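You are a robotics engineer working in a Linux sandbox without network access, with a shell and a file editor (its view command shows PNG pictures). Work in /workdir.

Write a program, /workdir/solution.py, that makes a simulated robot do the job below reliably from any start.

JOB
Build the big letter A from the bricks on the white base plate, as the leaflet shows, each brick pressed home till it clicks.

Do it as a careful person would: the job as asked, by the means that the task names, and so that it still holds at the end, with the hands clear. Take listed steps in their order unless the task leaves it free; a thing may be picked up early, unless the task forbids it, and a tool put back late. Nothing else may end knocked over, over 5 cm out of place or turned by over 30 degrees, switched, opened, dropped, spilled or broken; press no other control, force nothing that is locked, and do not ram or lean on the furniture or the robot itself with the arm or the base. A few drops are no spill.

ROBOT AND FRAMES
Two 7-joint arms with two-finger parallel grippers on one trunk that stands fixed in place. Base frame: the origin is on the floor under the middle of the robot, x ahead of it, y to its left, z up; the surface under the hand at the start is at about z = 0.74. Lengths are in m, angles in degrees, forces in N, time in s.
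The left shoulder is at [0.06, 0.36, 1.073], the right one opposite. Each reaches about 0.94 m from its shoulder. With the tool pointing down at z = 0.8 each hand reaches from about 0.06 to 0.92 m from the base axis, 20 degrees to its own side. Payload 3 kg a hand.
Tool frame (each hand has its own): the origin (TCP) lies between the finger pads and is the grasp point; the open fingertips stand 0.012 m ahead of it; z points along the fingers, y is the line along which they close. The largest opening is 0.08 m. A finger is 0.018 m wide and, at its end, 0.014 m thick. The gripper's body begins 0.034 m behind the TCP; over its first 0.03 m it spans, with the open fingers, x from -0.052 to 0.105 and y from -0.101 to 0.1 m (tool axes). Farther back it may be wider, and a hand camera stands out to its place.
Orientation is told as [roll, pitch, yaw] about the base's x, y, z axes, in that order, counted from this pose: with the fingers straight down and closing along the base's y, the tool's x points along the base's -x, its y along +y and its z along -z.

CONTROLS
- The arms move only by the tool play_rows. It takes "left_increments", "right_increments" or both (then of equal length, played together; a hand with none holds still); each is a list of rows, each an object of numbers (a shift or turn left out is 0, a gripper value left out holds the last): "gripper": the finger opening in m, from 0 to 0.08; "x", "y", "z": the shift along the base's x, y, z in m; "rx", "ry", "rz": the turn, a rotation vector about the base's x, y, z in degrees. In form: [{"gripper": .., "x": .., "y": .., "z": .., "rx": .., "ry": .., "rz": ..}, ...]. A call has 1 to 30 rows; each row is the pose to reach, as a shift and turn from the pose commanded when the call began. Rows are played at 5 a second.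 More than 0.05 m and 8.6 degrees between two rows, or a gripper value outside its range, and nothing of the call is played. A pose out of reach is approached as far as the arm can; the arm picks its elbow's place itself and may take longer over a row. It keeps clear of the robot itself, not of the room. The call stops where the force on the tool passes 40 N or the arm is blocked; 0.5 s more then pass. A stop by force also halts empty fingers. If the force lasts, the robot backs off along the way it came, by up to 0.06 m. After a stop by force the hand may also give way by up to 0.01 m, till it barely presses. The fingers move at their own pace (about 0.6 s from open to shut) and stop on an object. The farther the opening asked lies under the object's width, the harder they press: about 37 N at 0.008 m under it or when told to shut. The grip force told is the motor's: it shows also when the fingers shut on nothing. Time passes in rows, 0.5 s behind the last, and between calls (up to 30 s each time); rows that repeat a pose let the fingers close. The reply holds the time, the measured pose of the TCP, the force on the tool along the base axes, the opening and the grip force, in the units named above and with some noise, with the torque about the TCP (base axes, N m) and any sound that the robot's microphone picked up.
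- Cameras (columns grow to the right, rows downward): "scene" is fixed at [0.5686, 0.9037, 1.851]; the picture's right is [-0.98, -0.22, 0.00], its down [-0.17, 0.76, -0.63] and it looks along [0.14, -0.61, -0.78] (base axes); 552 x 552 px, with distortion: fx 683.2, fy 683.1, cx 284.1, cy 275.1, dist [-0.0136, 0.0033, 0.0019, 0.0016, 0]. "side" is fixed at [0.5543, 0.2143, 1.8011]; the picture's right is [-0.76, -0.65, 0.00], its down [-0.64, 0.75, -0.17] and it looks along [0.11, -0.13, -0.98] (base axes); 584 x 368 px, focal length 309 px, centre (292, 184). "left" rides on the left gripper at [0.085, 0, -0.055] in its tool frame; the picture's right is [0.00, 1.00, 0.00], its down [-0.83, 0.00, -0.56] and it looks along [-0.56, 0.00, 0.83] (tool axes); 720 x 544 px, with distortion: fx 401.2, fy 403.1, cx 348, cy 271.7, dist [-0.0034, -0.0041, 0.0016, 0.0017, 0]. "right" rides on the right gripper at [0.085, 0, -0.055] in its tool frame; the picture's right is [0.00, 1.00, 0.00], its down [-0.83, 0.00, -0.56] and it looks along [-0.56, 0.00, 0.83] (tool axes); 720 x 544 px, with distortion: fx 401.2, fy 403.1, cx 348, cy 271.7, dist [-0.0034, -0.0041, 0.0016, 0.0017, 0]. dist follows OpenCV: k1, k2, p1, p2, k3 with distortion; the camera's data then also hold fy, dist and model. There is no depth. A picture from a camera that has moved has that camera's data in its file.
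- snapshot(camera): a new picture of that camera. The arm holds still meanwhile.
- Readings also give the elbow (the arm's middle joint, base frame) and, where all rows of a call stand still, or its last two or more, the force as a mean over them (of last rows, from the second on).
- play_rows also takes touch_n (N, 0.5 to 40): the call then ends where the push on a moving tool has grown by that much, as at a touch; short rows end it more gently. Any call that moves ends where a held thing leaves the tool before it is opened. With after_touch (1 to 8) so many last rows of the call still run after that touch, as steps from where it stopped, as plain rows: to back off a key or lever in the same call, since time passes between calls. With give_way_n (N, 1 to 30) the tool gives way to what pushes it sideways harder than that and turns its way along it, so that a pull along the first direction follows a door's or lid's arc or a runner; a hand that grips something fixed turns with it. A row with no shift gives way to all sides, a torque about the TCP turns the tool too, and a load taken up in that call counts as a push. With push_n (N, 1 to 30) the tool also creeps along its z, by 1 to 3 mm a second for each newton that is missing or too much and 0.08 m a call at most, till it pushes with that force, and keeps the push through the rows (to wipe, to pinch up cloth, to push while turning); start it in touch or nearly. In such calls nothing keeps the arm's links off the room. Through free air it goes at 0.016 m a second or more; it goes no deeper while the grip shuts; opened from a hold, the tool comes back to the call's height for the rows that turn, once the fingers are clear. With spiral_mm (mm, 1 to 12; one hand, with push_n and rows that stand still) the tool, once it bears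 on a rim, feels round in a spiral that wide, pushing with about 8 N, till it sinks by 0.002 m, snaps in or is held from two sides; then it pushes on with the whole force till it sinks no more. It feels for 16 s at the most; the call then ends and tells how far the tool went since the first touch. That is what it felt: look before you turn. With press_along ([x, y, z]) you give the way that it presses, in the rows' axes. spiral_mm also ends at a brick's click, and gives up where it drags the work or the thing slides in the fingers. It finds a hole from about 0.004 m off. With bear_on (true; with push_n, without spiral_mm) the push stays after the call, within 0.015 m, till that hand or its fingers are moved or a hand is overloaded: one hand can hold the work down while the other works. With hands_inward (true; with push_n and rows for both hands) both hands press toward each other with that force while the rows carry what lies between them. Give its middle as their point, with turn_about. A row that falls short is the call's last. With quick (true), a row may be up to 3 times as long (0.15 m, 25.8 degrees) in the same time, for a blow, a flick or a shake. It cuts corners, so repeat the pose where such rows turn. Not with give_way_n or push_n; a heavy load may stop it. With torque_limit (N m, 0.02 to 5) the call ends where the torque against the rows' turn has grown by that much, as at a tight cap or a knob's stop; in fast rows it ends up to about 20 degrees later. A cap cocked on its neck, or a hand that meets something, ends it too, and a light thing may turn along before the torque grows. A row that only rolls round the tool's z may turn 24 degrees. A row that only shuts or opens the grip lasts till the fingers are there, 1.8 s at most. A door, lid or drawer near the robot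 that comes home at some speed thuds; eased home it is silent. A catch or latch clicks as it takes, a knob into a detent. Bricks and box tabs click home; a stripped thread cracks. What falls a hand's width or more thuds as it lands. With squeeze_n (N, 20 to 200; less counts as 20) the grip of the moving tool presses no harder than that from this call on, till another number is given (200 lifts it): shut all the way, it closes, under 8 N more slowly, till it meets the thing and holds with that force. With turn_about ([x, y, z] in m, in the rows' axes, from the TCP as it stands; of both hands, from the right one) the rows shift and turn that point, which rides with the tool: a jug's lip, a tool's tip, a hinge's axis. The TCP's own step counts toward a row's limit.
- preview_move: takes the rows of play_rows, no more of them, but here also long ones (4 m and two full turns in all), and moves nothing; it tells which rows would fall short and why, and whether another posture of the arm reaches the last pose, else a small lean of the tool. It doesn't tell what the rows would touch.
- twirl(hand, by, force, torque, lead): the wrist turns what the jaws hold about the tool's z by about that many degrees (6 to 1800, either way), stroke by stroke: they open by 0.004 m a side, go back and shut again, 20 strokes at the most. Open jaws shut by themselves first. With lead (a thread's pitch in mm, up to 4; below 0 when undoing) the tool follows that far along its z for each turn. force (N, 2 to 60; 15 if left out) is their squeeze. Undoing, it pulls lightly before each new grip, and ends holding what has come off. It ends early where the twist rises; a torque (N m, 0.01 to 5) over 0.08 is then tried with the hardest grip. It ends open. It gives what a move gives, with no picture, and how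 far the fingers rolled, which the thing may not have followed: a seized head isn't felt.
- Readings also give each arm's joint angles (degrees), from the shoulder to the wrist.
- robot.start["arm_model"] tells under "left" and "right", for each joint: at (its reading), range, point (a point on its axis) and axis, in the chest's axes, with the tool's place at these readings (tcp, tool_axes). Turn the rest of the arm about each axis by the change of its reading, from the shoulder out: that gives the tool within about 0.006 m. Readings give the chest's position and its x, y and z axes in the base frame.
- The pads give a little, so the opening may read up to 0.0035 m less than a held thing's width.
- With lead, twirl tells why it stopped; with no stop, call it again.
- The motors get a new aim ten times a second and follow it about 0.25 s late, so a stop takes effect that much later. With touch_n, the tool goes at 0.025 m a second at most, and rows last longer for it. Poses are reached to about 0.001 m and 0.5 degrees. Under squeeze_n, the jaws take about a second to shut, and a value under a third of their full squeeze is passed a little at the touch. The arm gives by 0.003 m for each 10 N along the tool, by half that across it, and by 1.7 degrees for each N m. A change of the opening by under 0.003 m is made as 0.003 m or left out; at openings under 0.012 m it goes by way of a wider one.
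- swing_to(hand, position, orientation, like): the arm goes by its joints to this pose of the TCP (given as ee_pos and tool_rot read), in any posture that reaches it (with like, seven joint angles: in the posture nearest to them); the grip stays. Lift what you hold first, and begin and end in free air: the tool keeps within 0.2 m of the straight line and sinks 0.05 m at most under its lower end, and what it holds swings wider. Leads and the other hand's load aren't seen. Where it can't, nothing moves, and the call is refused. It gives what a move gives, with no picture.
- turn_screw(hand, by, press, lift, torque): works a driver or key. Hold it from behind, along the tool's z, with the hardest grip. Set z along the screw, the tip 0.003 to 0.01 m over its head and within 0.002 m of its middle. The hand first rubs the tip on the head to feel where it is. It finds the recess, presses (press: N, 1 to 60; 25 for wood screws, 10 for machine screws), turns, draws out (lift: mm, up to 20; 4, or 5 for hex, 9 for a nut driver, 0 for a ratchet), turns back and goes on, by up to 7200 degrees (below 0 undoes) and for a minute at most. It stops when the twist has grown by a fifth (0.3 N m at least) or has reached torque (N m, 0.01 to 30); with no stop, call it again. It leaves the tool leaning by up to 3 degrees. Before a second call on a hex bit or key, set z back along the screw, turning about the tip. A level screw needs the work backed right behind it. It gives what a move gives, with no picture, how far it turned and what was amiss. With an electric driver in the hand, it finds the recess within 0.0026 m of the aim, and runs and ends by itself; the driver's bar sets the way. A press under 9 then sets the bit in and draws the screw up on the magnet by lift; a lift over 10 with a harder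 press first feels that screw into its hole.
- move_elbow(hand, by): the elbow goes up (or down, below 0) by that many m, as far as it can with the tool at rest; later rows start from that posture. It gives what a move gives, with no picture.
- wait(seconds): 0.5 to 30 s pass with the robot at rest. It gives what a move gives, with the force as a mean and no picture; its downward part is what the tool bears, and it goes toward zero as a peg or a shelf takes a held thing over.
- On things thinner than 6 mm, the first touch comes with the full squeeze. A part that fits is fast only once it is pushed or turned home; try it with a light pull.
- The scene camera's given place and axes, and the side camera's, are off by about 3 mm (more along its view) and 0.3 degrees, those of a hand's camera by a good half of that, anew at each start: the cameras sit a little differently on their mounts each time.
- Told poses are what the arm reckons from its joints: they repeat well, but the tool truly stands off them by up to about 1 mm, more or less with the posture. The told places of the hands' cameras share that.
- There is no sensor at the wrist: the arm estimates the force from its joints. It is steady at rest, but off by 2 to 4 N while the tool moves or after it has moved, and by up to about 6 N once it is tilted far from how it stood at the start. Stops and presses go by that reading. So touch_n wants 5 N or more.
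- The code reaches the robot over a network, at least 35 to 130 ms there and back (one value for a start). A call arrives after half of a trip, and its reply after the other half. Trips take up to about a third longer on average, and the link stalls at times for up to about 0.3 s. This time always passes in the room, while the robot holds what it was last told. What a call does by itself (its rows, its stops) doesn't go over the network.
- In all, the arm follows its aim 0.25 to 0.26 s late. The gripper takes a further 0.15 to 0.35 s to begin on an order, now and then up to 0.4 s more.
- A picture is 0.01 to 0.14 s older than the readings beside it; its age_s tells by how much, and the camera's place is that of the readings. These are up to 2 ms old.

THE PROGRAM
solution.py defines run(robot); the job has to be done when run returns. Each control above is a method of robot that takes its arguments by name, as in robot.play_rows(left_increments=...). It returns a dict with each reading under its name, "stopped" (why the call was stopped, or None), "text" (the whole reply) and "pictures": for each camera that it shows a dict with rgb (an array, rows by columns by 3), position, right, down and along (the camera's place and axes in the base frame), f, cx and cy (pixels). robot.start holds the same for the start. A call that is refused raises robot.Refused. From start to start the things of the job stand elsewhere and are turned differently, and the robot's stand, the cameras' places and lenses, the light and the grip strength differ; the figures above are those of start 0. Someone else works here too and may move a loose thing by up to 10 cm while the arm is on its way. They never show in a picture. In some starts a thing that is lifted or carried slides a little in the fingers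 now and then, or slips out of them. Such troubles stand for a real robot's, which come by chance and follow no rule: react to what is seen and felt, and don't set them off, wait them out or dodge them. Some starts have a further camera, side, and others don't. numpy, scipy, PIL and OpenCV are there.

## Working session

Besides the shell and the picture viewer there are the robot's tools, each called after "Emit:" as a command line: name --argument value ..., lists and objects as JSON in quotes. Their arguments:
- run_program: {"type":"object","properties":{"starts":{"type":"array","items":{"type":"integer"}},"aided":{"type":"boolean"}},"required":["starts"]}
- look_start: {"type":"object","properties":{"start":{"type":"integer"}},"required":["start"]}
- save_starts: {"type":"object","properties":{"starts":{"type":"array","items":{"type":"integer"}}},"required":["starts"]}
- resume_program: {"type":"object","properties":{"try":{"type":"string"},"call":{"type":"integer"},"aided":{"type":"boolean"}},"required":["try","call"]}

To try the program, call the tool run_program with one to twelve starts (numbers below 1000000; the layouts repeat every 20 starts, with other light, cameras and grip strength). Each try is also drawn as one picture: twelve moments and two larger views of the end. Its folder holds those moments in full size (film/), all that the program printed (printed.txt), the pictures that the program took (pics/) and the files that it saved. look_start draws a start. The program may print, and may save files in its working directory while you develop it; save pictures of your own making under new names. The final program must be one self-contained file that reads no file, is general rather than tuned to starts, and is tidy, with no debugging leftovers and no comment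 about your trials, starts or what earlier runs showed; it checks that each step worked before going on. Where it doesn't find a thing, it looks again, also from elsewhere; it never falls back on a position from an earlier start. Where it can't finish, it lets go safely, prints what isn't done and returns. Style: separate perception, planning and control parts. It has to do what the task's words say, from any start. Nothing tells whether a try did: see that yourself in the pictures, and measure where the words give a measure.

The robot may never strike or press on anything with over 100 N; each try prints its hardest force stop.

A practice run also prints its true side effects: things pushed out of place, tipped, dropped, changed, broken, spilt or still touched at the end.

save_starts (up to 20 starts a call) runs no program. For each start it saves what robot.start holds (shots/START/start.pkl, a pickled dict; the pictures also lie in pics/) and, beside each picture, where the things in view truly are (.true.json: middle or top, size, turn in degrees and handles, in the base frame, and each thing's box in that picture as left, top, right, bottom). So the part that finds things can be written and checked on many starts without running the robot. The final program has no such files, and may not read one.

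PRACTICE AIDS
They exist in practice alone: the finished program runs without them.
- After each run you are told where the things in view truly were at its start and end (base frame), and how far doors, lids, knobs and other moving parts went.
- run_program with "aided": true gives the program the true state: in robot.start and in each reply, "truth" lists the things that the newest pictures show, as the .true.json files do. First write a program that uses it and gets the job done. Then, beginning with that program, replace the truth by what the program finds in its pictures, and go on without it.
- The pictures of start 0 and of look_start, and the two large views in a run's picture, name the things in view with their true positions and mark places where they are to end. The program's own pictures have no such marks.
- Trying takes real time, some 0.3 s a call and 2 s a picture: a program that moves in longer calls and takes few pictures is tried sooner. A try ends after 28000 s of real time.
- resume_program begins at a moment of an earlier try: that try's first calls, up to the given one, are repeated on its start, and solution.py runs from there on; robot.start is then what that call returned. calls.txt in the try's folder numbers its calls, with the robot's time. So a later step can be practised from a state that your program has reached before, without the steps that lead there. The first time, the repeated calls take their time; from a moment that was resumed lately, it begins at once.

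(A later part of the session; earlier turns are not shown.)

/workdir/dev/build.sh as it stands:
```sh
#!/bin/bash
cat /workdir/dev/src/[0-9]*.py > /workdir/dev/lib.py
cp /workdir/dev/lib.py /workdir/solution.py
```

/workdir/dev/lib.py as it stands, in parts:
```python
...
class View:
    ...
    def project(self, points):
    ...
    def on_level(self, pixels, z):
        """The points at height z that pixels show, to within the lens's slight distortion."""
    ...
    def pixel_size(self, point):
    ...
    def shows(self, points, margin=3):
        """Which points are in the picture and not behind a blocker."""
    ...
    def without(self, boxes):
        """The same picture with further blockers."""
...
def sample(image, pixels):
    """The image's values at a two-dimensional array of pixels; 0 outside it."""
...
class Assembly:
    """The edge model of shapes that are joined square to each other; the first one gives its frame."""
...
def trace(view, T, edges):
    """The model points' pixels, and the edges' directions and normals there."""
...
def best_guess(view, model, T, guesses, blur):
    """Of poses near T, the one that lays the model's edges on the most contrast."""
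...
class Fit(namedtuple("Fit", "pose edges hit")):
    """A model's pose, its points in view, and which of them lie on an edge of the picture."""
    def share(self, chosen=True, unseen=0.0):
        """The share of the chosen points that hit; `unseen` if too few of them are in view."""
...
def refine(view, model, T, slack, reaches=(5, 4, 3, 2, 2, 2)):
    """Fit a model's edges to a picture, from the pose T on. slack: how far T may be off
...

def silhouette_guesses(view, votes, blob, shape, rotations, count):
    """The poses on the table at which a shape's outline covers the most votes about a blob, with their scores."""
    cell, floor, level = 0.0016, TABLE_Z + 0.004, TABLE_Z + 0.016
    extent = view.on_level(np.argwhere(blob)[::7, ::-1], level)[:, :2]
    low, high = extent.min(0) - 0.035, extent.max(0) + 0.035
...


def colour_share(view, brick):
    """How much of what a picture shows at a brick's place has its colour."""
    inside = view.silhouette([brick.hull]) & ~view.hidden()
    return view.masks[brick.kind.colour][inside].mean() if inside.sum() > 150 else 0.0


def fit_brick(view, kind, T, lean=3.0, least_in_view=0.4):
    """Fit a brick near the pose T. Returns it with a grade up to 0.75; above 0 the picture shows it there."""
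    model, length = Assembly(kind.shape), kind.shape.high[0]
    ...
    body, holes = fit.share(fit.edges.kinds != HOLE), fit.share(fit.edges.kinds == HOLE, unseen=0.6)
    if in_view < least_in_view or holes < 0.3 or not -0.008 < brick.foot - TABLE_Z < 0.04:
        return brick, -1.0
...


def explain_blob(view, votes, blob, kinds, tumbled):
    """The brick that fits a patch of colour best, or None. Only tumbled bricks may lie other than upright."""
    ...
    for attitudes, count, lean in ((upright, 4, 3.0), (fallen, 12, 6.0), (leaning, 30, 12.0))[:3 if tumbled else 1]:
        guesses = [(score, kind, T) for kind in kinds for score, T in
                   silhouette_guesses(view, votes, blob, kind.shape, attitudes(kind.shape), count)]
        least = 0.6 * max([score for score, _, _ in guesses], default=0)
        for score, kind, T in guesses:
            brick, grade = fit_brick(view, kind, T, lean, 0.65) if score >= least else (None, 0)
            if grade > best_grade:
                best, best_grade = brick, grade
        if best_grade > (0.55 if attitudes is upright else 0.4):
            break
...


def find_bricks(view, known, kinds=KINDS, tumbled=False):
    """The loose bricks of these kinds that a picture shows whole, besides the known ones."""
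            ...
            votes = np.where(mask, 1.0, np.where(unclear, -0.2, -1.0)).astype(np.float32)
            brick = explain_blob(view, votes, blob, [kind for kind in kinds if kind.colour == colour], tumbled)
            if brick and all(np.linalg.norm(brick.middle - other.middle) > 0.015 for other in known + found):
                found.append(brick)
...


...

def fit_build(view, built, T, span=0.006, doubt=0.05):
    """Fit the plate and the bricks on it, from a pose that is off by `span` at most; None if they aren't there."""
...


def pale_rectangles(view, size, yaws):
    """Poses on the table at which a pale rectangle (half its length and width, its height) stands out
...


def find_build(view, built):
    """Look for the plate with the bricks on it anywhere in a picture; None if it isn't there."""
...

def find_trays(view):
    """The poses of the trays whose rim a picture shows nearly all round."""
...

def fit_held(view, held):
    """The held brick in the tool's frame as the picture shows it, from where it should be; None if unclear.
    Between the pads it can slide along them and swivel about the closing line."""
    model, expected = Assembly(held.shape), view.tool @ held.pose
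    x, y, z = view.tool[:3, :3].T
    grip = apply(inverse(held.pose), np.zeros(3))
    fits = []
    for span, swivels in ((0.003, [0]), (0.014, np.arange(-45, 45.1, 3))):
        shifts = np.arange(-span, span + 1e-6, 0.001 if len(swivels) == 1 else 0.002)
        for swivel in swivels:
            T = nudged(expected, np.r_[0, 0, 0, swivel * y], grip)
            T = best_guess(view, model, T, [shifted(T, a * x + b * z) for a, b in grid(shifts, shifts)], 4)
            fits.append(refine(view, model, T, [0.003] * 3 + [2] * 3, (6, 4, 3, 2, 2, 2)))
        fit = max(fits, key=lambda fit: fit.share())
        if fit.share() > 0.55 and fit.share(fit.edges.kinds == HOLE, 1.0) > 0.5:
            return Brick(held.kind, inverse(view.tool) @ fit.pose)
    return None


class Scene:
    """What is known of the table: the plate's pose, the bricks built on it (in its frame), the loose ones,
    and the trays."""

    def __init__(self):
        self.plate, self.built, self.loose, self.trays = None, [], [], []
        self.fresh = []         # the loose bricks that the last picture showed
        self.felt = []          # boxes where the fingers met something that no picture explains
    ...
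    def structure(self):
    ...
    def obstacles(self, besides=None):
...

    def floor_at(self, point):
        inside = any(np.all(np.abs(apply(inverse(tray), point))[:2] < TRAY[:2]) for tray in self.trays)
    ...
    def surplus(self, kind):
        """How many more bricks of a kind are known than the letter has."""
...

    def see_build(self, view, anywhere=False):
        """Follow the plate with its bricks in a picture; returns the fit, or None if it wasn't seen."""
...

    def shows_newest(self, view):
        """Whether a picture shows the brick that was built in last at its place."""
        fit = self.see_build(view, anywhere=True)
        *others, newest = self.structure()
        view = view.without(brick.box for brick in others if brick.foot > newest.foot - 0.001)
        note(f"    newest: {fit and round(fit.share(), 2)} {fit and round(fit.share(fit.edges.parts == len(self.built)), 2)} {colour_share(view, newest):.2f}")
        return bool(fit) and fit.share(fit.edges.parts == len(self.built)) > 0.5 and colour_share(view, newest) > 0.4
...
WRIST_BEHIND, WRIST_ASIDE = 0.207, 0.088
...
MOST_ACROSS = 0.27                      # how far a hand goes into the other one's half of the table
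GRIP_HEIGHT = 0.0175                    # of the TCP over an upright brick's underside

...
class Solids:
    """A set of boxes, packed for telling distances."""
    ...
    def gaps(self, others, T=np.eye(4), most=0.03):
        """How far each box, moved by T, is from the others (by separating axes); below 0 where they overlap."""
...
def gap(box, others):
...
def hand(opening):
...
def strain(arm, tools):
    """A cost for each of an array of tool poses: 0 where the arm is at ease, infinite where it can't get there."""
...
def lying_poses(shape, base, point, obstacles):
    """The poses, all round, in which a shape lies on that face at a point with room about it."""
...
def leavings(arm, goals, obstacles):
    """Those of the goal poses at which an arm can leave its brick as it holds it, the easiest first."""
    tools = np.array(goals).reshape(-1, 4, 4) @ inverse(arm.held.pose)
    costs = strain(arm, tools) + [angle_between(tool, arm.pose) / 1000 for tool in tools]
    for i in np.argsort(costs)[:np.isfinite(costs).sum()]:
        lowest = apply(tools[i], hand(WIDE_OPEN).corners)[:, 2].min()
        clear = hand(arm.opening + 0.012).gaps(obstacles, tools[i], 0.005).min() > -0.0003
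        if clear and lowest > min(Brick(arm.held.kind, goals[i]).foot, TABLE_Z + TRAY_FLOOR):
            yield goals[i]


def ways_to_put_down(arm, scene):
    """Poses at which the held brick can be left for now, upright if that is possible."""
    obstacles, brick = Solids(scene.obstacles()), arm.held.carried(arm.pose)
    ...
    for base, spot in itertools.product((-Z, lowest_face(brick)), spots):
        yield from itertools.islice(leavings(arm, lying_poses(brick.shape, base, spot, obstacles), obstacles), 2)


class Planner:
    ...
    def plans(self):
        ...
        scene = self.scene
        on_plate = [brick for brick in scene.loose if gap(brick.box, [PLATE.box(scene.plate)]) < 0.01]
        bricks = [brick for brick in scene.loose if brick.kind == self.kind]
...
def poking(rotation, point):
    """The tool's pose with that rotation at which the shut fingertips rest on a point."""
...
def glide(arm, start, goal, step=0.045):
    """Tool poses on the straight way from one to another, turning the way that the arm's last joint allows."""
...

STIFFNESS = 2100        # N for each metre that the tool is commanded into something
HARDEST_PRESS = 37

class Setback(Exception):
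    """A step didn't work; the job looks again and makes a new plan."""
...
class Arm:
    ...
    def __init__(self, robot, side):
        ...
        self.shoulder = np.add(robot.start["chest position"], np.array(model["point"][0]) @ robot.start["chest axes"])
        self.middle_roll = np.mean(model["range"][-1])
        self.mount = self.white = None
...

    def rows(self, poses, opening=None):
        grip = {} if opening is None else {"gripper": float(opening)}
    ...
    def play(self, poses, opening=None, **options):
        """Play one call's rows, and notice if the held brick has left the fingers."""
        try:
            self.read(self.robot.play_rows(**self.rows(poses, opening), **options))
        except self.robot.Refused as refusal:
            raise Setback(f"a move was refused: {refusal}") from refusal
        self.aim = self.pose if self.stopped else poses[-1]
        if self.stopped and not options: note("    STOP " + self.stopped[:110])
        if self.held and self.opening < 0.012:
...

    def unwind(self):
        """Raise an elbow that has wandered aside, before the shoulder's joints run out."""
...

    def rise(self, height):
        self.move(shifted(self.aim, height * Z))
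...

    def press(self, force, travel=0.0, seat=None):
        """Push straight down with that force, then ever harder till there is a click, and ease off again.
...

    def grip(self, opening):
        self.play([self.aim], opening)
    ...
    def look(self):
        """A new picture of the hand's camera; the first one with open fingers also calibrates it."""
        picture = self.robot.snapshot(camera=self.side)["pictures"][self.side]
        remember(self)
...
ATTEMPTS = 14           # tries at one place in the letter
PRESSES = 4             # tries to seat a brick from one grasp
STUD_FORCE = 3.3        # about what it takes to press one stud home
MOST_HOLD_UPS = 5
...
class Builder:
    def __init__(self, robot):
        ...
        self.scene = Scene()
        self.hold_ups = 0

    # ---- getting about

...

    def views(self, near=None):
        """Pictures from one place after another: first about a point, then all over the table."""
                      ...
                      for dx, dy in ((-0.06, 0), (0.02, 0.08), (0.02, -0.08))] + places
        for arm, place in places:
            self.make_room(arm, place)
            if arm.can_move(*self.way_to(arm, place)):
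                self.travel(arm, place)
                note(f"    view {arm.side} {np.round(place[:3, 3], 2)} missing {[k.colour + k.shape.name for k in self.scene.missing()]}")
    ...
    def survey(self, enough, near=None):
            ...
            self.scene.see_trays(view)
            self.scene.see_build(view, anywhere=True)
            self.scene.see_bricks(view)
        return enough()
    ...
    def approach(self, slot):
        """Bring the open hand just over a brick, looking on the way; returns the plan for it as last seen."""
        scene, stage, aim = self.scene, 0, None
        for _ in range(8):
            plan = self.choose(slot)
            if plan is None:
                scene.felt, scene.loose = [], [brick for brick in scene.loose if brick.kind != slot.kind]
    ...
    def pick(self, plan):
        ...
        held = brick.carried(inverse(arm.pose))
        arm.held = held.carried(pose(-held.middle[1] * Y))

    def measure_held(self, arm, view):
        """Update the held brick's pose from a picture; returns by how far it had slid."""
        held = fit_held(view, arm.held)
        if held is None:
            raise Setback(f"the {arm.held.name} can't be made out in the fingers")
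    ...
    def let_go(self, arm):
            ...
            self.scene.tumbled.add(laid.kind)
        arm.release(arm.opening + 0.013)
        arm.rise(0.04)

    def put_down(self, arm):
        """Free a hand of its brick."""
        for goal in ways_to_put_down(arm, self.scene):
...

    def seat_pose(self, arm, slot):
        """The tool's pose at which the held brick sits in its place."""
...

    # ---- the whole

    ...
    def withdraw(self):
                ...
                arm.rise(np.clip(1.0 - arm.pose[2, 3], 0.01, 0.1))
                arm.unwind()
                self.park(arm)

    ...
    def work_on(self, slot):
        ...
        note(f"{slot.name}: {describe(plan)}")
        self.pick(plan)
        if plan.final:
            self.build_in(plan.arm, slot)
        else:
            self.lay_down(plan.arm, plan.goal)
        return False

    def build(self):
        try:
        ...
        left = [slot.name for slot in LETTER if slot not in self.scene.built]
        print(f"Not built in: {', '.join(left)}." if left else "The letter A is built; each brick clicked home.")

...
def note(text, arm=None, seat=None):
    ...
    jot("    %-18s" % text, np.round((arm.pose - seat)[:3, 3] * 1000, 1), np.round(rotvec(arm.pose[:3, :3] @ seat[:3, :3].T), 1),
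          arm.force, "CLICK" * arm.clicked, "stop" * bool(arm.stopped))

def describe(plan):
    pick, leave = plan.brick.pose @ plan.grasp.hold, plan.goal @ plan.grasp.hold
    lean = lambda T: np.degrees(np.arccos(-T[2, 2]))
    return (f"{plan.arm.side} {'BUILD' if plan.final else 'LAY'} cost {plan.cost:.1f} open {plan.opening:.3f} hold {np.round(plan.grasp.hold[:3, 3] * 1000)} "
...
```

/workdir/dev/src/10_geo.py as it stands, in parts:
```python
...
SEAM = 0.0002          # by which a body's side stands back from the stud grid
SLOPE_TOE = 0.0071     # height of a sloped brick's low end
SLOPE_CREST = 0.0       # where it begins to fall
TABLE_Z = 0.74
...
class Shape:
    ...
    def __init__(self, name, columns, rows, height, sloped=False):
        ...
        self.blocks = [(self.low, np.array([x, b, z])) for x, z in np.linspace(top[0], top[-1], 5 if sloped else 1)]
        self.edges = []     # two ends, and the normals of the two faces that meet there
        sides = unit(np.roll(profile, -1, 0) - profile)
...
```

```bash
cd /workdir/dev && cp -r src src_021 && python - <<'E'
import re
def sub(f,a,b,n=1):
    s=open(f).read(); assert s.count(a)>=1,(f,a); open(f,'w').write(s.replace(a,b) if n==0 else s.replace(a,b,n))
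def cut(f,a,b,new):
    s=open(f).read(); i=s.index(a); j=s.index(b,i) if b else len(s); open(f,'w').write(s[:i]+new+s[j:])

# ---- geometry
f='src/10_geo.py'
cut(f,'SLOPE_TOE =','TABLE_Z','''SLOPE_TOE = 0.0068     # height of a sloped brick's low end
SLOPE_CREST = -0.0004  # where along its length it begins to fall
''')
sub(f,'''        self.edges = []     # two ends''','''        self.inside = np.vstack([grid(*(np.arange(p + 0.002, q, 0.004) for p, q in zip(*block))) for block in self.blocks])
        self.edges = []     # two ends''')

# ---- finding
f='src/30_find.py'
sub(f,'''def silhouette_guesses(view, votes, blob, shape, rotations, count):
    """The poses on the table at which a shape's outline covers the most votes about a blob, with their scores."""
    cell, floor, level = 0.0016, TABLE_Z + 0.004, TABLE_Z + 0.016
''','''def silhouette_guesses(view, votes, blob, floor, shape, rotations, count):
    """The poses on a floor at which a shape's outline covers the most votes about a blob, with their scores."""
    cell, level = 0.0016, floor + 0.012
''')
cut(f,'def colour_share','def fit_brick','''def colour_share(view, brick):
    """How much of what a picture shows at a brick's place has its colour."""
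    points = apply(brick.pose, brick.shape.inside)
    columns, rows = np.round(view.project(points[view.shows(points)])).astype(int).T
    return view.masks[brick.kind.colour][rows, columns].mean() if len(rows) > 20 else 0.0


''')
sub(f,'''    if in_view < least_in_view or holes < 0.3 or not -0.008 < brick.foot - TABLE_Z < 0.04:''',
'''    if in_view < least_in_view or holes < 0.3 or not TABLE_Z - 0.008 < brick.foot < Brick(kind, T).foot + 0.035:''')
sub(f,'''def explain_blob(view, votes, blob, kinds, tumbled):''','''def explain_blob(view, votes, blob, floors, kinds, tumbled):''')
sub(f,'''        guesses = [(score, kind, T) for kind in kinds for score, T in
                   silhouette_guesses(view, votes, blob, kind.shape, attitudes(kind.shape), count)]
        least = 0.6 * max([score for score, _, _ in guesses], default=0)
        for score, kind, T in guesses:
            brick, grade = fit_brick(view, kind, T, lean, 0.65) if score >= least else (None, 0)
            if grade > best_grade:
                best, best_grade = brick, grade
''','''        for floor in floors:
            guesses = [(score, kind, T) for kind in kinds for score, T in
                       silhouette_guesses(view, votes, blob, floor, kind.shape, attitudes(kind.shape), count)]
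            least = 0.6 * max([score for score, _, _ in guesses], default=0)
            for score, kind, T in guesses:
                brick, grade = fit_brick(view, kind, T, lean, 0.65) if score >= least else (None, 0)
                if grade > best_grade:
                    best, best_grade = brick, grade
''')
sub(f,'''def find_bricks(view, known,''','''def floors_behind(view, blob, bricks):
    """The heights of what a blob's brick may lie on: the table, and the uppermost bricks right behind it."""
    pixel = np.argwhere(blob).mean(0)[::-1]
    tops = {round(brick.top, 2): brick.top for brick in bricks if brick.top < view.eye[2] - 0.05 and np.all(
        np.abs(apply(inverse(brick.pose), view.on_level(pixel, brick.top + 0.012)))[:2] < brick.shape.high[:2] + 0.016)}
    return [TABLE_Z + 0.004] + sorted(tops.values())[-3:]


def find_bricks(view, known,''')
sub(f,'''            brick = explain_blob(view, votes, blob, [kind for kind in kinds if kind.colour == colour], tumbled)
''','''            floors = floors_behind(view, blob, known if tumbled else [])
            brick = explain_blob(view, votes, blob, floors, [kind for kind in kinds if kind.colour == colour], tumbled)
''')
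cut(f,'def fit_build','def pale_rectangles','''def fit_build(view, built, T, span=0.006, climb=0):
    """Fit the plate and the bricks on it, from a pose that is off by `span` at most; None if they aren't there.
    The studs look alike, so it may climb so many studs farther, as long as fewer edges are amiss there."""
    model, slack = Assembly(PLATE, built), (0.01, 0.01, 0.003, 0.5, 0.5, 5)
    step = 3 * view.pixel_size(T[:3, 3])
    shifts = np.arange(-span, span + step / 2, step)
    nearest = apply(inverse(T), view.on_level(view.c, TABLE_Z)).clip(PLATE.low, PLATE.high)
    guesses = [nudged(T, change, nearest) for change in grid(shifts, shifts, [0], [0], [0], np.arange(-3, 3.1))]
    fit = refine(view, model, best_guess(view, model, T, guesses, 2), slack)
    for _ in range(climb if fit.share() > 0.4 else 0):
        rival = max((refine(view, model, fit.pose @ pose(PITCH * way), slack, (3, 2, 2)) for way in (X, -X, Y, -Y)),
                    key=Fit.share)
        if rival.share() < fit.share() + 0.02:
            break
        fit = rival
    plate, outline = fit.edges.parts == 0, fit.edges.kinds == OUTLINE
    good = fit.share() > 0.55 and fit.share(~plate, 1.0) > 0.4 and fit.share(plate & outline, 1.0) > 0.3
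    return fit if good and fit.hit.sum() > 120 else None


def stayed_behind(before, after, built, T):
    """Whether the plate and its bricks kept their place in the room while the camera moved between two
    pictures, rather than their place in the picture. False also if that is unclear."""
    edges = Assembly(PLATE, built).edges(before, T)
    pixels, _, normals = trace(before, T, edges)
    points = apply(T, edges.points)
    steps = np.arange(-4, 4.1)[:, None] * normals[:, None]
    if after.shows(points).sum() < 20:
        return False

    def across(view, at):
        profiles = sample(np.log(view.rgb + 15), at[:, None] + steps)
        return profiles - profiles.mean(1, keepdims=True)

    carried, stayed = (np.abs(across(before, pixels) - across(after, at)).mean((1, 2))[after.shows(points)]
                       for at in (pixels, after.project(points)))
    note(f"    stayed? {len(stayed)} {carried.mean():.3f} {stayed.mean():.3f}")
    return stayed.mean() < 0.6 * carried.mean()


''')
cut(f,'def find_build','def find_trays','''def find_build(view, built, last=None):
    """Look for the plate with the bricks on it where it last was, and all over a picture; None if it isn't there."""
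    fits = [] if last is None else [fit_build(view, built, last, climb=6)]
    for guess in itertools.islice(pale_rectangles(view, PLATE.high, np.arange(0, 180, 3)), 5):
        if any(fit and fit.share() > 0.88 for fit in fits):
            break
        fits += [fit_build(view, built, guess @ half, 0.008, climb=6) for half in PLATE.turns]
    return max(filter(None, fits), key=Fit.share, default=None)


''')
cut(f,'def fit_held','class Scene','''def fit_held(view, held):
    """The held brick in the tool's frame as the picture shows it, from where it should be; None if unclear.
    Between the pads it can slide along them and swivel about the closing line; of the poses that fit
    about equally well, the one that has changed least is taken."""
    model, expected = Assembly(held.shape), view.tool @ held.pose
    x, y, z = view.tool[:3, :3].T
    grip = apply(inverse(held.pose), np.zeros(3))

    def slid(span, step, swivel, give):
        T, shifts = nudged(expected, np.r_[0, 0, 0, swivel * y], grip), np.arange(-span, span + 1e-6, step)
        T = best_guess(view, model, T, [shifted(T, a * x + b * z) for a, b in grid(shifts, shifts)], 4)
        return refine(view, model, T, [0.003] * 3 + [give] * 3, (6, 4, 3, 2, 2, 2))

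    def choice(fits):
        fit = next(fit for fit in fits if fit.share() >= max(map(Fit.share, fits)) - 0.06)
        good = fit.share() > 0.55 and fit.share(fit.edges.kinds == HOLE, 1.0) > 0.5
        return Brick(held.kind, inverse(view.tool) @ fit.pose) if good else None

    near = [slid(0.003, 0.001, 0, give) for give in (0.1, 2)]
    return choice(near) or choice([slid(0.014, 0.002, swivel, 2) for swivel in sorted(range(-45, 46, 3), key=abs)])


''')
cut(f,'    def see_build','    def shows_newest','''    def find_build(self, view):
        """Look for the plate with its bricks in a picture from afar; says whether it was seen."""
        fit = find_build(view.without(brick.box for brick in self.loose), self.built, self.plate)
        note(f"    find_build {fit and round(fit.share(), 2)} {fit and self.plate is not None and np.round((fit.pose - self.plate)[:3, 3] * 1000, 1)}")
        if fit:
            self.plate, self.certain = fit.pose, True
        return fit

    def follow_build(self, view):
        """Measure the plate's pose in a close picture. As that shows only a part of it, whose studs could be
        taken for others, the fit is None unless the plate lies much as it did."""
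        fit = fit_build(view.without(brick.box for brick in self.loose), self.built, self.plate, climb=not self.certain)
        note(f"    follow {fit and round(fit.share(), 2)} {fit and fit.hit.sum()} {fit and np.round((fit.pose - self.plate)[:3, 3] * 1000, 1)} {fit and round(angle_between(fit.pose, self.plate), 1)}")
        least_share, most_shift = (0.65, 0.006) if self.certain else (0.8, 0.003)
        if not fit or fit.share() < least_share or np.abs(change_between(self.plate, fit.pose) / np.repeat((most_shift, 2), 3)).max() > 1:
            return None
        self.plate, self.certain = fit.pose, False
        return fit

''')
sub(f,'''        self.fresh = []         #''','''        self.certain = False    # the plate was last seen as a whole
        self.fresh = []         #''')
sub(f,'''    def shows_newest(self, view):
        """Whether a picture shows the brick that was built in last at its place."""
        fit = self.see_build(view, anywhere=True)
''','''    def shows_newest(self, view, fit):
        """Whether a picture, with the plate's fit in it, shows the brick that was built in last at its place."""
''')
sub(f,'''        view = view.without(brick.box for brick in others if brick.foot > newest.foot - 0.001)
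''','''        view = view.without(brick.box for brick in others)
''')
sub(f,'''    def floor_at(self, point):''','''    def on_model(self, brick):
        """Whether a loose brick lies on the plate or the bricks on it, or right beside them."""
        return gap(brick.box, [PLATE.box(self.plate)] + [other.box for other in self.structure()]) < 0.01

    def floor_at(self, point):''')

# ---- planning
f='src/40_plan.py'
sub(f,'GRIP_HEIGHT = 0.0175 ','GRIP_HEIGHT = 0.018  ')
cut(f,'    tools = np.array(goals).reshape(-1, 4, 4) @ inverse(arm.held.pose)','def ways_to_put_down','''    tools = np.array(goals).reshape(-1, 4, 4) @ inverse(arm.held.pose)
    costs = strain(arm, tools) + [angle_between(tool, arm.pose) / 1000 for tool in tools]
    for i in np.argsort(costs)[:np.isfinite(costs).sum()]:
        tool = shifted(tools[i], 0.0022 * Z)      # the brick can go the last of its way without the fingers
        lowest = apply(tool, hand(WIDE_OPEN).corners)[:, 2].min()
        clear = hand(arm.opening + 0.012).gaps(obstacles, tool, 0.005).min() > -0.0003
        if clear and lowest > min(Brick(arm.held.kind, goals[i]).foot, TABLE_Z + TRAY_FLOOR):
            yield goals[i]


''')
sub(f,'''    """Poses at which the held brick can be left for now, upright if that is possible."""''','''    """Poses at which the held brick can be left for now: upright if that is possible, at last as it is held."""''')
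sub(f,'''        yield from itertools.islice(leavings(arm, lying_poses(brick.shape, base, spot, obstacles), obstacles), 2)
''','''        yield from itertools.islice(leavings(arm, lying_poses(brick.shape, base, spot, obstacles), obstacles), 2)
    yield from (brick.shape.resting(brick.pose[:3, :3], spot) for spot in spots)
''')
sub(f,'''        on_plate = [brick for brick in scene.loose if gap(brick.box, [PLATE.box(scene.plate)]) < 0.01]''','''        on_plate = [brick for brick in scene.loose if scene.on_model(brick)]''')

# ---- control
f='src/50_arm.py'
cut(f,'STIFFNESS =','class Setback','''JOINT_STIFFNESS = 3000                  # N m for each radian, at the shoulder, the elbow and the wrist
GIVE_ACROSS, GIVE_ALONG = 0.00015, 0.0003   # m for each N, of the tool itself
HARDEST_PRESS = 36


''')
cut(f,'        self.middle_roll = ','    def rows','''        self.middle_roll = self.outward * np.mean(model["range"][-1])   # the arms mirror each other
        self.mount = self.white = None
        self.held = None        # the brick in the fingers, in the tool's frame
        self.clicks = 0
        self.read(robot.start)
        self.aim = self.pose    # the commanded pose, from which rows count
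        self.home, self.home_joints = self.pose, self.joints

    def read(self, reply):
        rotation = Rotation.from_euler("xyz", reply[f"{self.side}_tool_rot"], degrees=True).as_matrix()
        self.pose = pose(reply[f"{self.side}_ee_pos"], rotation @ DOWN)
        self.opening, self.squeeze = reply[f"{self.side}_grip_width"], reply[f"{self.side}_grasp_force"]
        self.force = np.array(reply[f"{self.side}_wrist_force"])
        self.joints, self.elbow = list(reply[f"{self.side}_joint angles"]), reply[f"{self.side}_elbow"]
        self.stopped = reply.get("stopped")
        self.text = reply.get("text")
        log("joints", CALLS[0], self.side, self.joints, np.round(self.pose[:3, 3], 2))

    def call(self, control, **arguments):
        """Use one of the robot's controls, and count the clicks heard meanwhile."""
        try:
            reply = getattr(self.robot, control)(**arguments)
        except self.robot.Refused as refusal:
            raise Setback(f"{control} was refused: {refusal}") from refusal
        self.clicks += "click" in str(reply.get("heard"))
        if reply.get("heard"): note(f"    heard {reply['heard']} in {control}")
        return reply

''')
sub(f,'''        try:
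            self.read(self.robot.play_rows(**self.rows(poses, opening), **options))
        except self.robot.Refused as refusal:
            raise Setback(f"a move was refused: {refusal}") from refusal
''','''        self.read(self.call("play_rows", **self.rows(poses, opening), **options))
''')
cut(f,'    def unwind','    def rise','''    def is_wound(self):
        """Whether the shoulder's joints have wandered against each other, towards their ends."""
        return abs(self.joints[2]) > 40

    def swing_home(self):
        """Go by the joints to the pose and the posture of the start."""
        orientation = Rotation.from_matrix(self.home[:3, :3] @ DOWN).as_euler("xyz", degrees=True)
        self.read(self.call("swing_to", hand=self.side, position=self.home[:3, 3].tolist(),
                            orientation=orientation.tolist(), like=self.home_joints))
        self.aim = self.pose

    def can_move(self, *waypoints):
        poses = [T for start, goal in zip((self.aim,) + waypoints, waypoints) for T in glide(self, start, goal)]
        picked = np.unique(np.linspace(0, len(poses) - 1, 30).round().astype(int))
        try:
            preview = self.call("preview_move", **self.rows([poses[i] for i in picked]))
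        except Setback:
            return False
        if "short" in preview["text"]: note("    " + preview["text"][:200])
        return f"{self.side} hand would fall short" not in preview

''')
cut(f,'    def press(','    def grip','''    def give(self):
        """How far the tool is shifted and turned by each newton with which the work pushes it up."""
        tip, along = self.pose[:3, 3], self.pose[:3, 2]
        levers = tip - np.array([self.shoulder, self.elbow, tip - WRIST_BEHIND * along])
        turns = np.cross(levers, Z) / JOINT_STIFFNESS
        shift = np.cross(turns, levers).sum(0) + GIVE_ACROSS * Z + (GIVE_ALONG - GIVE_ACROSS) * along[2] * along
        return np.r_[shift, np.degrees(turns.sum(0))]

    def press(self, touch, force, most, seat=None):
        """From the pose at which the tool touches, push down with that force, then ever harder till there is
        a click, and ease off again. The aim leans against the arm's give, so that the push is straight."""
        clicks, give = self.clicks, self.give()
        sunk, poses = 0.0, glide(self, self.aim, touch, 0.001)
        for _ in range(7):
            force = min(force, most)
            goal = shifted(nudged(touch, -force * give, np.zeros(3)), -sunk * Z)
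            poses += glide(self, (poses or [self.aim])[-1], goal, 0.0016)
            self.play(poses + poses[-1:])
            note("pressed", self, seat)
            log("press", repr([self.side, force, self.aim.tolist(), self.pose.tolist(), self.force.tolist(), list(self.elbow), touch.tolist()]))
            if self.clicks > clicks or self.stopped or self.force[2] > most - 2:
                break
            sunk, force, poses = sunk + (force - self.force[2]) * give[2], force + 6, []
        rest = shifted(self.pose, 0.0002 * Z)
        self.play([blend(self.aim, rest, 0.6), rest])

''')
sub(f,'''self.robot.snapshot(camera=self.side)["pictures"]''','''self.call("snapshot", camera=self.side)["pictures"]''')

# ---- job
f='src/60_job.py'
cut(f,'PRESSES = 4','STUD_FORCE','''PROBES = [(0, 0), (0, 0), (-0.4, 0), (0.4, 0), (0, -0.4), (0, 0.4), (-0.8, 0)]    # mm off the aim, try by try
SIGHT_BIAS = 0.0002     # by which a seat looks nearer to the camera than the held brick does
HOME = 0.002            # a brick that is higher than this over its seat hasn't gone down its studs
''')
sub(f,'''        self.hold_ups = 0
''','''        self.hold_ups = 0
        self.silent = []        # the bricks that went down without a click
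''')
sub(f,'''    def views(self, near=None):''','''    def unwind(self, arm):
        """Bring an empty arm whose joints have wandered back to the posture of the start."""
        if arm.is_wound() and not arm.held:
            note(f"    unwinding {arm.side} {arm.joints}")
            with contextlib.suppress(Setback):
                if arm.can_move(*self.way_to(arm, arm.home)):
                    self.travel(arm, arm.home)
                else:
                    arm.rise(max(arm.home[2, 3] - arm.pose[2, 3], 0))
                    self.make_room(arm, arm.home)
                note(f"    at home {arm.joints}")
                arm.swing_home()
            note(f"    unwound {arm.joints}")

    def views(self, near=None):''')
sub(f,'''        for arm, place in places:
            self.make_room(arm, place)
''','''        for arm, place in places:
            self.unwind(arm)
            self.make_room(arm, place)
''')
sub(f,'self.scene.see_build(view, anywhere=True)\n            self.scene.see_bricks','self.scene.find_build(view)\n            self.scene.see_bricks')
sub(f,'''        scene, stage, aim = self.scene, 0, None
''','''        scene, stage, aim = self.scene, 0, None
        for arm in self.arms:
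            self.unwind(arm)
''')
sub(f,'''        """Update the held brick's pose from a picture; returns by how far it had slid."""
        held = fit_held(view, arm.held)
''','''        """Update the held brick's pose from a picture."""
        held = fit_held(view.without(brick.box for brick in self.scene.structure()), arm.held)
''')
sub(f,'''        arm.held = held
        return slid
''','''        arm.held = held
''')
sub(f,'''        arm.release(arm.opening + 0.013)
        arm.rise(0.04)

    def put_down''','''        arm.release(arm.opening + 0.013)
        arm.rise(0.05)
        return laid

    def put_down''')
cut(f,'    def seat_pose','    # ---- the whole','''    # ---- building a brick in

    def seat_pose(self, arm, slot):
        """The tool's pose at which the held brick sits in its place."""
        goals = [slot.carried(self.scene.plate).pose @ half for half in slot.shape.turns]
        for goal in leavings(arm, goals, Solids(self.scene.obstacles())):
            seat = goal @ inverse(arm.held.pose)
            if angle_between(seat, arm.pose) < 5 or arm.can_move(*self.way_to(arm, seat)):
                return seat
        raise Setback(f"the {slot.name} can't be built in as it is held")

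    def find_plate(self):
        scene, before = self.scene, self.scene.plate
        if not self.survey(lambda: scene.plate is not before, before[:3, 3]):
            raise Setback("the plate can't be found")

    def hover(self, arm, slot):
        """Hold the brick over its place, a long one to the side of it, and measure both in one picture."""
        for _ in range(3):
            seat = self.seat_pose(arm, slot)
            aside = 0.045 * seat[:3, 1] * np.sign(seat[:3, 1] @ (arm.shoulder - seat[:3, 3])) * (slot.shape.high[0] > 0.03)
            self.travel(arm, shifted(seat, HOVER_HEIGHT * Z + aside))
            view = arm.look()
            self.measure_held(arm, view)
            if self.scene.follow_build(arm.past_load(view)):
                return
            self.find_plate()
        raise Setback("the plate doesn't look right from near by")

    def set_on(self, arm, slot, probe):
        """Lower the held brick onto its studs, with a last look just over them, and press as hard as
        the grip allows. Returns how high over its seat it then is."""
        seat = self.seat_pose(arm, slot)
        spare = 0.0015 * slot.carried(self.scene.plate).pose[:3, 0] * slot.shape.sloped
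        arm.move(shifted(seat, 0.028 * Z + spare), shifted(seat, 0.008 * Z + spare))
        view = arm.look()
        misfit("ready", self, arm, slot, view, seat)
        self.measure_held(arm, view)
        fit = fit_build(arm.past_load(view), self.scene.built, self.scene.plate, 0.002)
        if fit:
            self.scene.plate = blend(self.scene.plate, fit.pose, 0.7)
        seat = self.seat_pose(arm, slot) @ pose((probe[0] / 1000 - SIGHT_BIAS, probe[1] / 1000, 0))
        arm.move(shifted(seat, 0.006 * Z))
        note("above", arm, seat)
        force = STUD_FORCE * len(np.vstack(supports(slot)))
        arm.press(shifted(seat, 0.0033 * Z), force, min(0.85 * arm.squeeze, force + 12), seat)
        note("eased", arm, seat)
        misfit("after", self, arm, slot, arm.look(), seat)
        return arm.pose[2, 3] - seat[2, 3]

    def is_caught(self, arm):
        """Try the held brick with a small lift: it is on its studs unless the model is seen to stay behind."""
        level, before = arm.aim, arm.past_load(arm.look())
        arm.rise(0.007)
        if stayed_behind(before, arm.past_load(arm.look()), self.scene.built, self.scene.plate):
            return False
        arm.feel_down(shifted(level, -0.004 * Z), 6, 0.001)
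        return True

    def press_on_top(self, arm, point):
        """Press on a point with the shut fingertips; returns how high over it they stayed."""
        tool = poking(arm.aim[:3, :3], point)
        if arm.opening > 0.005:
            arm.grip(0.0)
        arm.move(shifted(tool, 0.02 * Z), shifted(tool, 0.007 * Z))
        arm.feel_down(shifted(tool, -0.008 * Z), 6, 0.001)
        note("touch", arm, tool)
        arm.press(arm.aim, 24, HARDEST_PRESS, tool)
        height = arm.pose[2, 3] - point[2] - (tool[2, 3] - point[2])
        arm.rise(0.02)
        return height

    def press_home(self, arm, slot, clicks, height=np.inf):
        """Let go of a brick that is on its studs, and press on it, over each support in turn,
        till it is down and a click was heard since `clicks` were counted."""
        scene, laid = self.scene, self.let_go(arm)
        points = [apply(slot.carried(scene.plate).pose, (studs[:, 0].mean() - 0.005 * slot.shape.sloped, 0, BRICK_H + STUD_H))
                  for studs in supports(slot)]
        heights = [height if len(points) == 1 else np.inf] * len(points)
        for i in list(range(len(points))) * 3:
            if arm.clicks > clicks and max(heights) < HOME:
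                break
            heights[i] = self.press_on_top(arm, points[i])
        if max(heights) > HOME:
            raise Setback(f"the {slot.name} didn't go down its studs")
        scene.loose.remove(laid)
        scene.built.append(slot)
        if arm.clicks == clicks:
            self.silent.append(slot)

    def build_in(self, arm, slot):
        """Get the held brick onto its studs, with a slightly different aim each time that it misses them."""
        for probe in PROBES:
            self.hover(arm, slot)
            clicks = arm.clicks
            height = self.set_on(arm, slot, probe)
            if height < HOME or self.is_caught(arm):
                return self.press_home(arm, slot, clicks, height)
            note("MISSED")
        raise Setback(f"the {slot.name} doesn't find its studs")

    def confirm(self, arm, slot):
        """See the new brick in its place, from elsewhere if need be; else find where it has got to."""
        scene, view = self.scene, arm.look()
        if scene.shows_newest(view, scene.follow_build(view)) or any(
                scene.shows_newest(view, scene.find_build(view)) for view in itertools.islice(self.views(scene.plate[:3, 3]), 5)):
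            return
        scene.built.remove(slot)
        self.search(slot.kind, scene.plate[:3, 3])
        if scene.surplus(slot.kind) < 0:
            raise Impasse(f"a {slot.name} was pressed home, but isn't seen in its place")
        raise Setback(f"the {slot.name} came off again")

''')
sub(f,'''                arm.unwind()
''','')
sub(f,'''        self.pick(plan)
        if plan.final:
''','''        self.pick(plan)
        if plan.brick.foot > TABLE_Z + PLATE_H and self.scene.on_model(plan.brick) and self.is_caught(plan.arm):
            if np.linalg.norm(plan.brick.middle - slot.carried(self.scene.plate).middle) > 0.007:
                self.let_go(plan.arm)
                raise Impasse(f"a {plan.brick.name} is stuck at a wrong place")
            self.press_home(plan.arm, slot, plan.arm.clicks)
        elif plan.final:
''')
sub(f,'''        print(f"Not built in: {', '.join(left)}." if left else "The letter A is built; each brick clicked home.")''',
'''        print(f"Not built in: {', '.join(left)}." if left else "The letter A is built.")
        if self.silent:
            print(f"Pressed down, but not heard to click: {', '.join(slot.name for slot in self.silent)}.")''')
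f='src/90_debug.py'
sub(f,'''arm.force, "CLICK" * arm.clicked, "stop"''','''arm.force, "stop"''')
sub(f,'np.arccos(-T[2, 2])','np.arccos(min(-T[2, 2], 1))')
sub(f,'held = fit_held(view, arm.held)','held = fit_held(view.without(brick.box for brick in builder.scene.structure()), arm.held)')
E
./build.sh; export OMP_NUM_THREADS=1 OPENBLAS_NUM_THREADS=1; cat > t22.py <<'E'
"""stayed_behind on the lift tests of earlier runs"""
from util import *
import lib
for run in sys.argv[1:]:
    L=looks(run); notes=open(f'/workdir/runs/{run}/notes.txt').read().splitlines()
    for a,b in zip(L,L[1:]):
        if b['by']=='is_caught':
            va,sc,held=state(a); vb,_,_=state(b)
            lib.note=lambda t:print(run,b['call'],b['built'],t,end=' ')
            r=stayed_behind(va.without([held.carried(va.tool).box]),vb.without([held.carried(vb.tool).box]),sc.built,sc.plate)
            print(r,[l.split('caught?')[1] for l in notes if l.startswith(f"[{b['call']}]") and 'caught?' in l])
E
timeout 500 python t22.py 021_start4{0,1,2,3,4,5,6,7,8,9} 021_start52 021_start56
```

```text
021_start40 283 8     stayed? 277 0.012 0.113 False [' None None']
021_start40 343 9     stayed? 603 0.162 0.038 True [' 0.96 [ 1.8 -0.6  0.2]']
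021_start42 239 8     stayed? 116 0.018 0.065 False [' None None']
021_start43 87 2     stayed? 833 0.098 0.028 True [' 0.9 [2.1 1.4 0.3]']
021_start43 127 3     stayed? 420 0.110 0.042 True [' 0.84 [ 2.6 -1.5 -0.1]']
021_start43 265 8     stayed? 105 0.117 0.051 True [' None None']
False [' 0.68 [1.8 0.3 0.4]']
021_start45 221 8     stayed? 372 0.007 0.084 False [' None None']
021_start46 234 8     stayed? 146 0.014 0.139 False [' None None']
021_start46 282 9     stayed? 601 0.173 0.039 True [' 0.94 [ 1.4  0.7 -0.1]']
021_start47 138 4     stayed? 733 0.152 0.076 True [' 0.91 [0.8 0.5 0. ]']
021_start47 152 4     stayed? 788 0.120 0.031 True [' 0.95 [1.6 1.2 0. ]']
021_start47 195 5     stayed? 619 0.123 0.059 True [' 0.93 [ 0.9  1.  -0.5]']
021_start47 279 8     stayed? 309 0.008 0.083 False [' None None']
021_start48 67 1     stayed? 302 0.081 0.023 True [' 0.93 [2.5 1.7 0.2]']
021_start52 31 0     stayed? 763 0.085 0.043 True [' 0.96 [1.5 0.6 0.6]']
021_start52 83 0     stayed? 761 0.064 0.034 True [' 0.97 [ 2.   1.2 -0.1]']
021_start52 132 0     stayed? 764 0.087 0.030 True [' 0.97 [ 1.4  0.5 -0. ]']
021_start52 165 0     stayed? 760 0.064 0.040 False [' 0.95 [2.7 1.3 0.5]']
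021_start56 235 8     stayed? 41 0.013 0.136 False [' None None']
021_start56 466 15     stayed? 922 0.016 0.137 False [' None None']
```

```bash
cd /workdir/dev && sed -i 's/return stayed.mean() < 0.6 \* carried.mean()/return stayed.mean() < 0.85 * carried.mean()/' src/30_find.py && sed -i 's/height = arm.pose\[2, 3\] - point\[2\] - (tool\[2, 3\] - point\[2\])/height = arm.pose[2, 3] - tool[2, 3]/' src/60_job.py && ./build.sh && python -m pyflakes lib.py 2>/dev/null
```

```text
(no output)
```

Emit:
run_program --starts '[42,44,52,56]'

```text
start 42: the program ran to its end; ended at 553 s after 451 calls; force stops 0; side effects: none; picture: runs/024_start42/film.png
truly, at the start (base frame, m): white base plate middle [0.612, -0.014, 0.745], turned 160.0 degrees; blue two-by-three brick middle [0.514, -0.294, 0.757], turned -11.0 degrees; blue two-by-three brick middle [0.445, -0.192, 0.757], turned -84.0 degrees; orange two-by-three brick middle [0.547, -0.355, 0.757], turned 131.0 degrees; orange two-by-three brick middle [0.475, 0.436, 0.757], turned -101.0 degrees; red two-by-three brick middle [0.443, -0.274, 0.757], turned -92.0 degrees; red two-by-three brick middle [0.529, -0.194, 0.757], turned -85.0 degrees; green two-by-three brick middle [0.537, 0.262, 0.757], turned -92.0 degrees; green two-by-three brick middle [0.465, 0.355, 0.757], turned -93.0 degrees; yellow two-by-ten brick middle [0.635, 0.364, 0.757], turned -98.0 degrees; blue two-by-three brick middle [0.563, 0.369, 0.757], turned 173.0 degrees; blue two-by-three brick middle [0.559, 0.425, 0.757], turned -95.0 degrees; orange two-by-three brick middle [0.609, -0.36, 0.757], turned -97.0 degrees; orange two-by-three brick middle [0.441, -0.356, 0.757], turned -90.0 degrees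; pink two-by-six brick middle [0.612, -0.23, 0.757], turned -94.0 degrees; pink two-by-two sloped brick middle [0.454, 0.273, 0.757], turned -92.0 degrees
truly, at the end (base frame, m): white base plate middle [0.611, -0.015, 0.745], turned 160.0 degrees; blue two-by-three brick middle [0.679, -0.039, 0.758], turned -20.0 degrees; blue two-by-three brick middle [0.544, 0.009, 0.758], turned -20.0 degrees; orange two-by-three brick middle [0.649, -0.028, 0.873], turned 160.0 degrees; orange two-by-three brick middle [0.679, -0.039, 0.777], turned -20.0 degrees; red two-by-three brick middle [0.559, 0.004, 0.796], turned -20.0 degrees; red two-by-three brick middle [0.664, -0.034, 0.796], turned -20.0 degrees; green two-by-three brick middle [0.559, 0.004, 0.816], turned -20.0 degrees; green two-by-three brick middle [0.664, -0.034, 0.816], turned -20.0 degrees; yellow two-by-ten brick middle [0.611, -0.015, 0.835], turned -20.0 degrees; blue two-by-three brick middle [0.574, -0.001, 0.854], turned 160.0 degrees; blue two-by-three brick middle [0.649, -0.028, 0.854], turned -20.0 degrees; orange two-by-three brick middle [0.574, -0.001, 0.873], turned -20.0 degrees; orange two-by-three brick middle [0.544, 0.009, 0.777], turned -20.0 degrees; pink two-by-six brick middle [0.612, -0.015, 0.893], turned -20.0 degrees; pink two-by-two sloped brick middle [0.627, -0.02, 0.912], turned -19.0 degrees
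The letter A is built.

start 44: the program ran to its end; ended at 480 s after 437 calls; force stops 0; side effects: none; picture: runs/024_start44/film.png
truly, at the start (base frame, m): white base plate middle [0.595, 0.007, 0.745], turned -150.0 degrees; blue two-by-three brick middle [0.542, -0.326, 0.757], turned 16.0 degrees; blue two-by-three brick middle [0.478, -0.25, 0.757], turned -78.0 degrees; orange two-by-three brick middle [0.576, -0.424, 0.757], turned 98.0 degrees; orange two-by-three brick middle [0.481, 0.358, 0.757], turned -82.0 degrees; red two-by-three brick middle [0.485, -0.332, 0.757], turned -86.0 degrees; red two-by-three brick middle [0.561, -0.243, 0.757], turned -78.0 degrees; green two-by-three brick middle [0.598, 0.215, 0.757], turned -72.0 degrees; green two-by-three brick middle [0.498, 0.277, 0.757], turned -73.0 degrees; yellow two-by-ten brick middle [0.656, 0.344, 0.757], turned -78.0 degrees; blue two-by-three brick middle [0.581, 0.295, 0.757], turned -78.0 degrees; blue two-by-three brick middle [0.563, 0.375, 0.757], turned -76.0 degrees; orange two-by-three brick middle [0.659, -0.399, 0.757], turned -91.0 degrees; orange two-by-three brick middle [0.492, -0.413, 0.757], turned -84.0 degrees; pink two-by-six brick middle [0.648, -0.269, 0.757], turned -88.0 degrees; pink two-by-two sloped brick middle [0.515, 0.197, 0.757], turned -73.0 degrees
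truly, at the end (base frame, m): white base plate middle [0.592, 0.005, 0.745], turned -150.0 degrees; blue two-by-three brick middle [0.53, -0.03, 0.758], turned 30.0 degrees; blue two-by-three brick middle [0.655, 0.041, 0.758], turned -150.0 degrees; orange two-by-three brick middle [0.557, -0.015, 0.873], turned 30.0 degrees; orange two-by-three brick middle [0.53, -0.03, 0.777], turned -150.0 degrees; red two-by-three brick middle [0.641, 0.033, 0.796], turned -150.0 degrees; red two-by-three brick middle [0.543, -0.022, 0.796], turned -150.0 degrees; green two-by-three brick middle [0.641, 0.033, 0.816], turned -150.0 degrees; green two-by-three brick middle [0.544, -0.022, 0.816], turned -150.0 degrees; yellow two-by-ten brick middle [0.592, 0.005, 0.835], turned -150.0 degrees; blue two-by-three brick middle [0.557, -0.015, 0.854], turned -150.0 degrees; blue two-by-three brick middle [0.627, 0.025, 0.854], turned -150.0 degrees; orange two-by-three brick middle [0.627, 0.025, 0.873], turned -150.0 degrees; orange two-by-three brick middle [0.655, 0.041, 0.777], turned -150.0 degrees; pink two-by-six brick middle [0.592, 0.005, 0.893], turned -150.0 degrees; pink two-by-two sloped brick middle [0.578, -0.003, 0.912], turned -150.0 degrees
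The letter A is built.

start 52: the program ran to its end; ended at 518 s after 467 calls; force stops 0; side effects: none; picture: runs/024_start52/film.png
truly, at the start (base frame, m): white base plate middle [0.57, 0.054, 0.745], turned -83.0 degrees; blue two-by-three brick middle [0.504, -0.269, 0.757], turned -28.0 degrees; blue two-by-three brick middle [0.434, -0.189, 0.757], turned -77.0 degrees; orange two-by-three brick middle [0.549, -0.359, 0.757], turned -45.0 degrees; orange two-by-three brick middle [0.465, 0.429, 0.757], turned -101.0 degrees; red two-by-three brick middle [0.442, -0.27, 0.757], turned -85.0 degrees; red two-by-three brick middle [0.517, -0.18, 0.757], turned -77.0 degrees; green two-by-three brick middle [0.528, 0.256, 0.757], turned -91.0 degrees; green two-by-three brick middle [0.455, 0.348, 0.757], turned -92.0 degrees; yellow two-by-ten brick middle [0.625, 0.359, 0.757], turned -97.0 degrees; blue two-by-three brick middle [0.511, 0.345, 0.757], turned -179.0 degrees; blue two-by-three brick middle [0.548, 0.419, 0.757], turned -95.0 degrees; orange two-by-three brick middle [0.618, -0.334, 0.757], turned -90.0 degrees; orange two-by-three brick middle [0.451, -0.352, 0.757], turned -83.0 degrees; pink two-by-six brick middle [0.604, -0.204, 0.757], turned -87.0 degrees; pink two-by-two sloped brick middle [0.445, 0.266, 0.757], turned -92.0 degrees
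truly, at the end (base frame, m): white base plate middle [0.572, 0.059, 0.745], turned -83.0 degrees; blue two-by-three brick middle [0.577, 0.019, 0.854], turned 97.0 degrees; blue two-by-three brick middle [0.568, 0.099, 0.854], turned -83.0 degrees; orange two-by-three brick middle [0.568, 0.099, 0.873], turned 97.0 degrees; orange two-by-three brick middle [0.58, -0.013, 0.777], turned -83.0 degrees; red two-by-three brick middle [0.566, 0.115, 0.796], turned -83.0 degrees; red two-by-three brick middle [0.579, 0.003, 0.796], turned -83.0 degrees; green two-by-three brick middle [0.566, 0.115, 0.816], turned -83.0 degrees; green two-by-three brick middle [0.579, 0.003, 0.816], turned -83.0 degrees; yellow two-by-ten brick middle [0.572, 0.059, 0.835], turned -83.0 degrees; blue two-by-three brick middle [0.58, -0.013, 0.758], turned 97.0 degrees; blue two-by-three brick middle [0.564, 0.13, 0.758], turned -83.0 degrees; orange two-by-three brick middle [0.577, 0.019, 0.873], turned -83.0 degrees; orange two-by-three brick middle [0.564, 0.13, 0.777], turned -83.0 degrees; pink two-by-six brick middle [0.572, 0.059, 0.893], turned -83.0 degrees; pink two-by-two sloped brick middle [0.574, 0.043, 0.912], turned -83.0 degrees
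The letter A is built.

start 56: the program ran to its end; ended at 577 s after 486 calls; force stops 0; side effects: none; picture: runs/024_start56/film.png
truly, at the start (base frame, m): white base plate middle [0.707, -0.098, 0.745], turned 145.0 degrees; blue two-by-three brick middle [0.609, -0.366, 0.757], turned 95.0 degrees; blue two-by-three brick middle [0.537, -0.305, 0.757], turned -77.0 degrees; orange two-by-three brick middle [0.65, -0.441, 0.757], turned 48.0 degrees; orange two-by-three brick middle [0.6, 0.324, 0.757], turned -115.0 degrees; red two-by-three brick middle [0.546, -0.386, 0.757], turned -84.0 degrees; red two-by-three brick middle [0.62, -0.295, 0.757], turned -77.0 degrees; green two-by-three brick middle [0.62, 0.141, 0.757], turned -105.0 degrees; green two-by-three brick middle [0.57, 0.248, 0.757], turned -106.0 degrees; yellow two-by-ten brick middle [0.739, 0.218, 0.757], turned -111.0 degrees; blue two-by-three brick middle [0.649, 0.218, 0.757], turned -111.0 degrees; blue two-by-three brick middle [0.678, 0.294, 0.757], turned -108.0 degrees; orange two-by-three brick middle [0.722, -0.449, 0.757], turned -90.0 degrees; orange two-by-three brick middle [0.555, -0.468, 0.757], turned -83.0 degrees; pink two-by-six brick middle [0.707, -0.32, 0.757], turned -87.0 degrees; pink two-by-two sloped brick middle [0.541, 0.171, 0.757], turned -106.0 degrees
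truly, at the end (base frame, m): white base plate middle [0.702, -0.094, 0.745], turned 145.0 degrees; blue two-by-three brick middle [0.761, -0.135, 0.758], turned 145.0 degrees; blue two-by-three brick middle [0.643, -0.053, 0.758], turned -35.0 degrees; orange two-by-three brick middle [0.761, -0.135, 0.777], turned -35.0 degrees; orange two-by-three brick middle [0.735, -0.117, 0.873], turned -35.0 degrees; red two-by-three brick middle [0.748, -0.126, 0.796], turned -35.0 degrees; red two-by-three brick middle [0.656, -0.062, 0.796], turned -35.0 degrees; green two-by-three brick middle [0.748, -0.126, 0.816], turned -35.0 degrees; green two-by-three brick middle [0.656, -0.062, 0.816], turned -35.0 degrees; yellow two-by-ten brick middle [0.702, -0.094, 0.835], turned -35.0 degrees; blue two-by-three brick middle [0.735, -0.117, 0.854], turned -35.0 degrees; blue two-by-three brick middle [0.669, -0.071, 0.854], turned -35.0 degrees; orange two-by-three brick middle [0.643, -0.053, 0.777], turned -35.0 degrees; orange two-by-three brick middle [0.669, -0.071, 0.873], turned -35.0 degrees; pink two-by-six brick middle [0.702, -0.094, 0.893], turned -35.0 degrees; pink two-by-two sloped brick middle [0.689, -0.085, 0.912], turned 145.0 degrees
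Setback: the left arm was held up: it fell short.
Setback: no way was found to take a pink sloped 2x2 brick.
The letter A is built.
```

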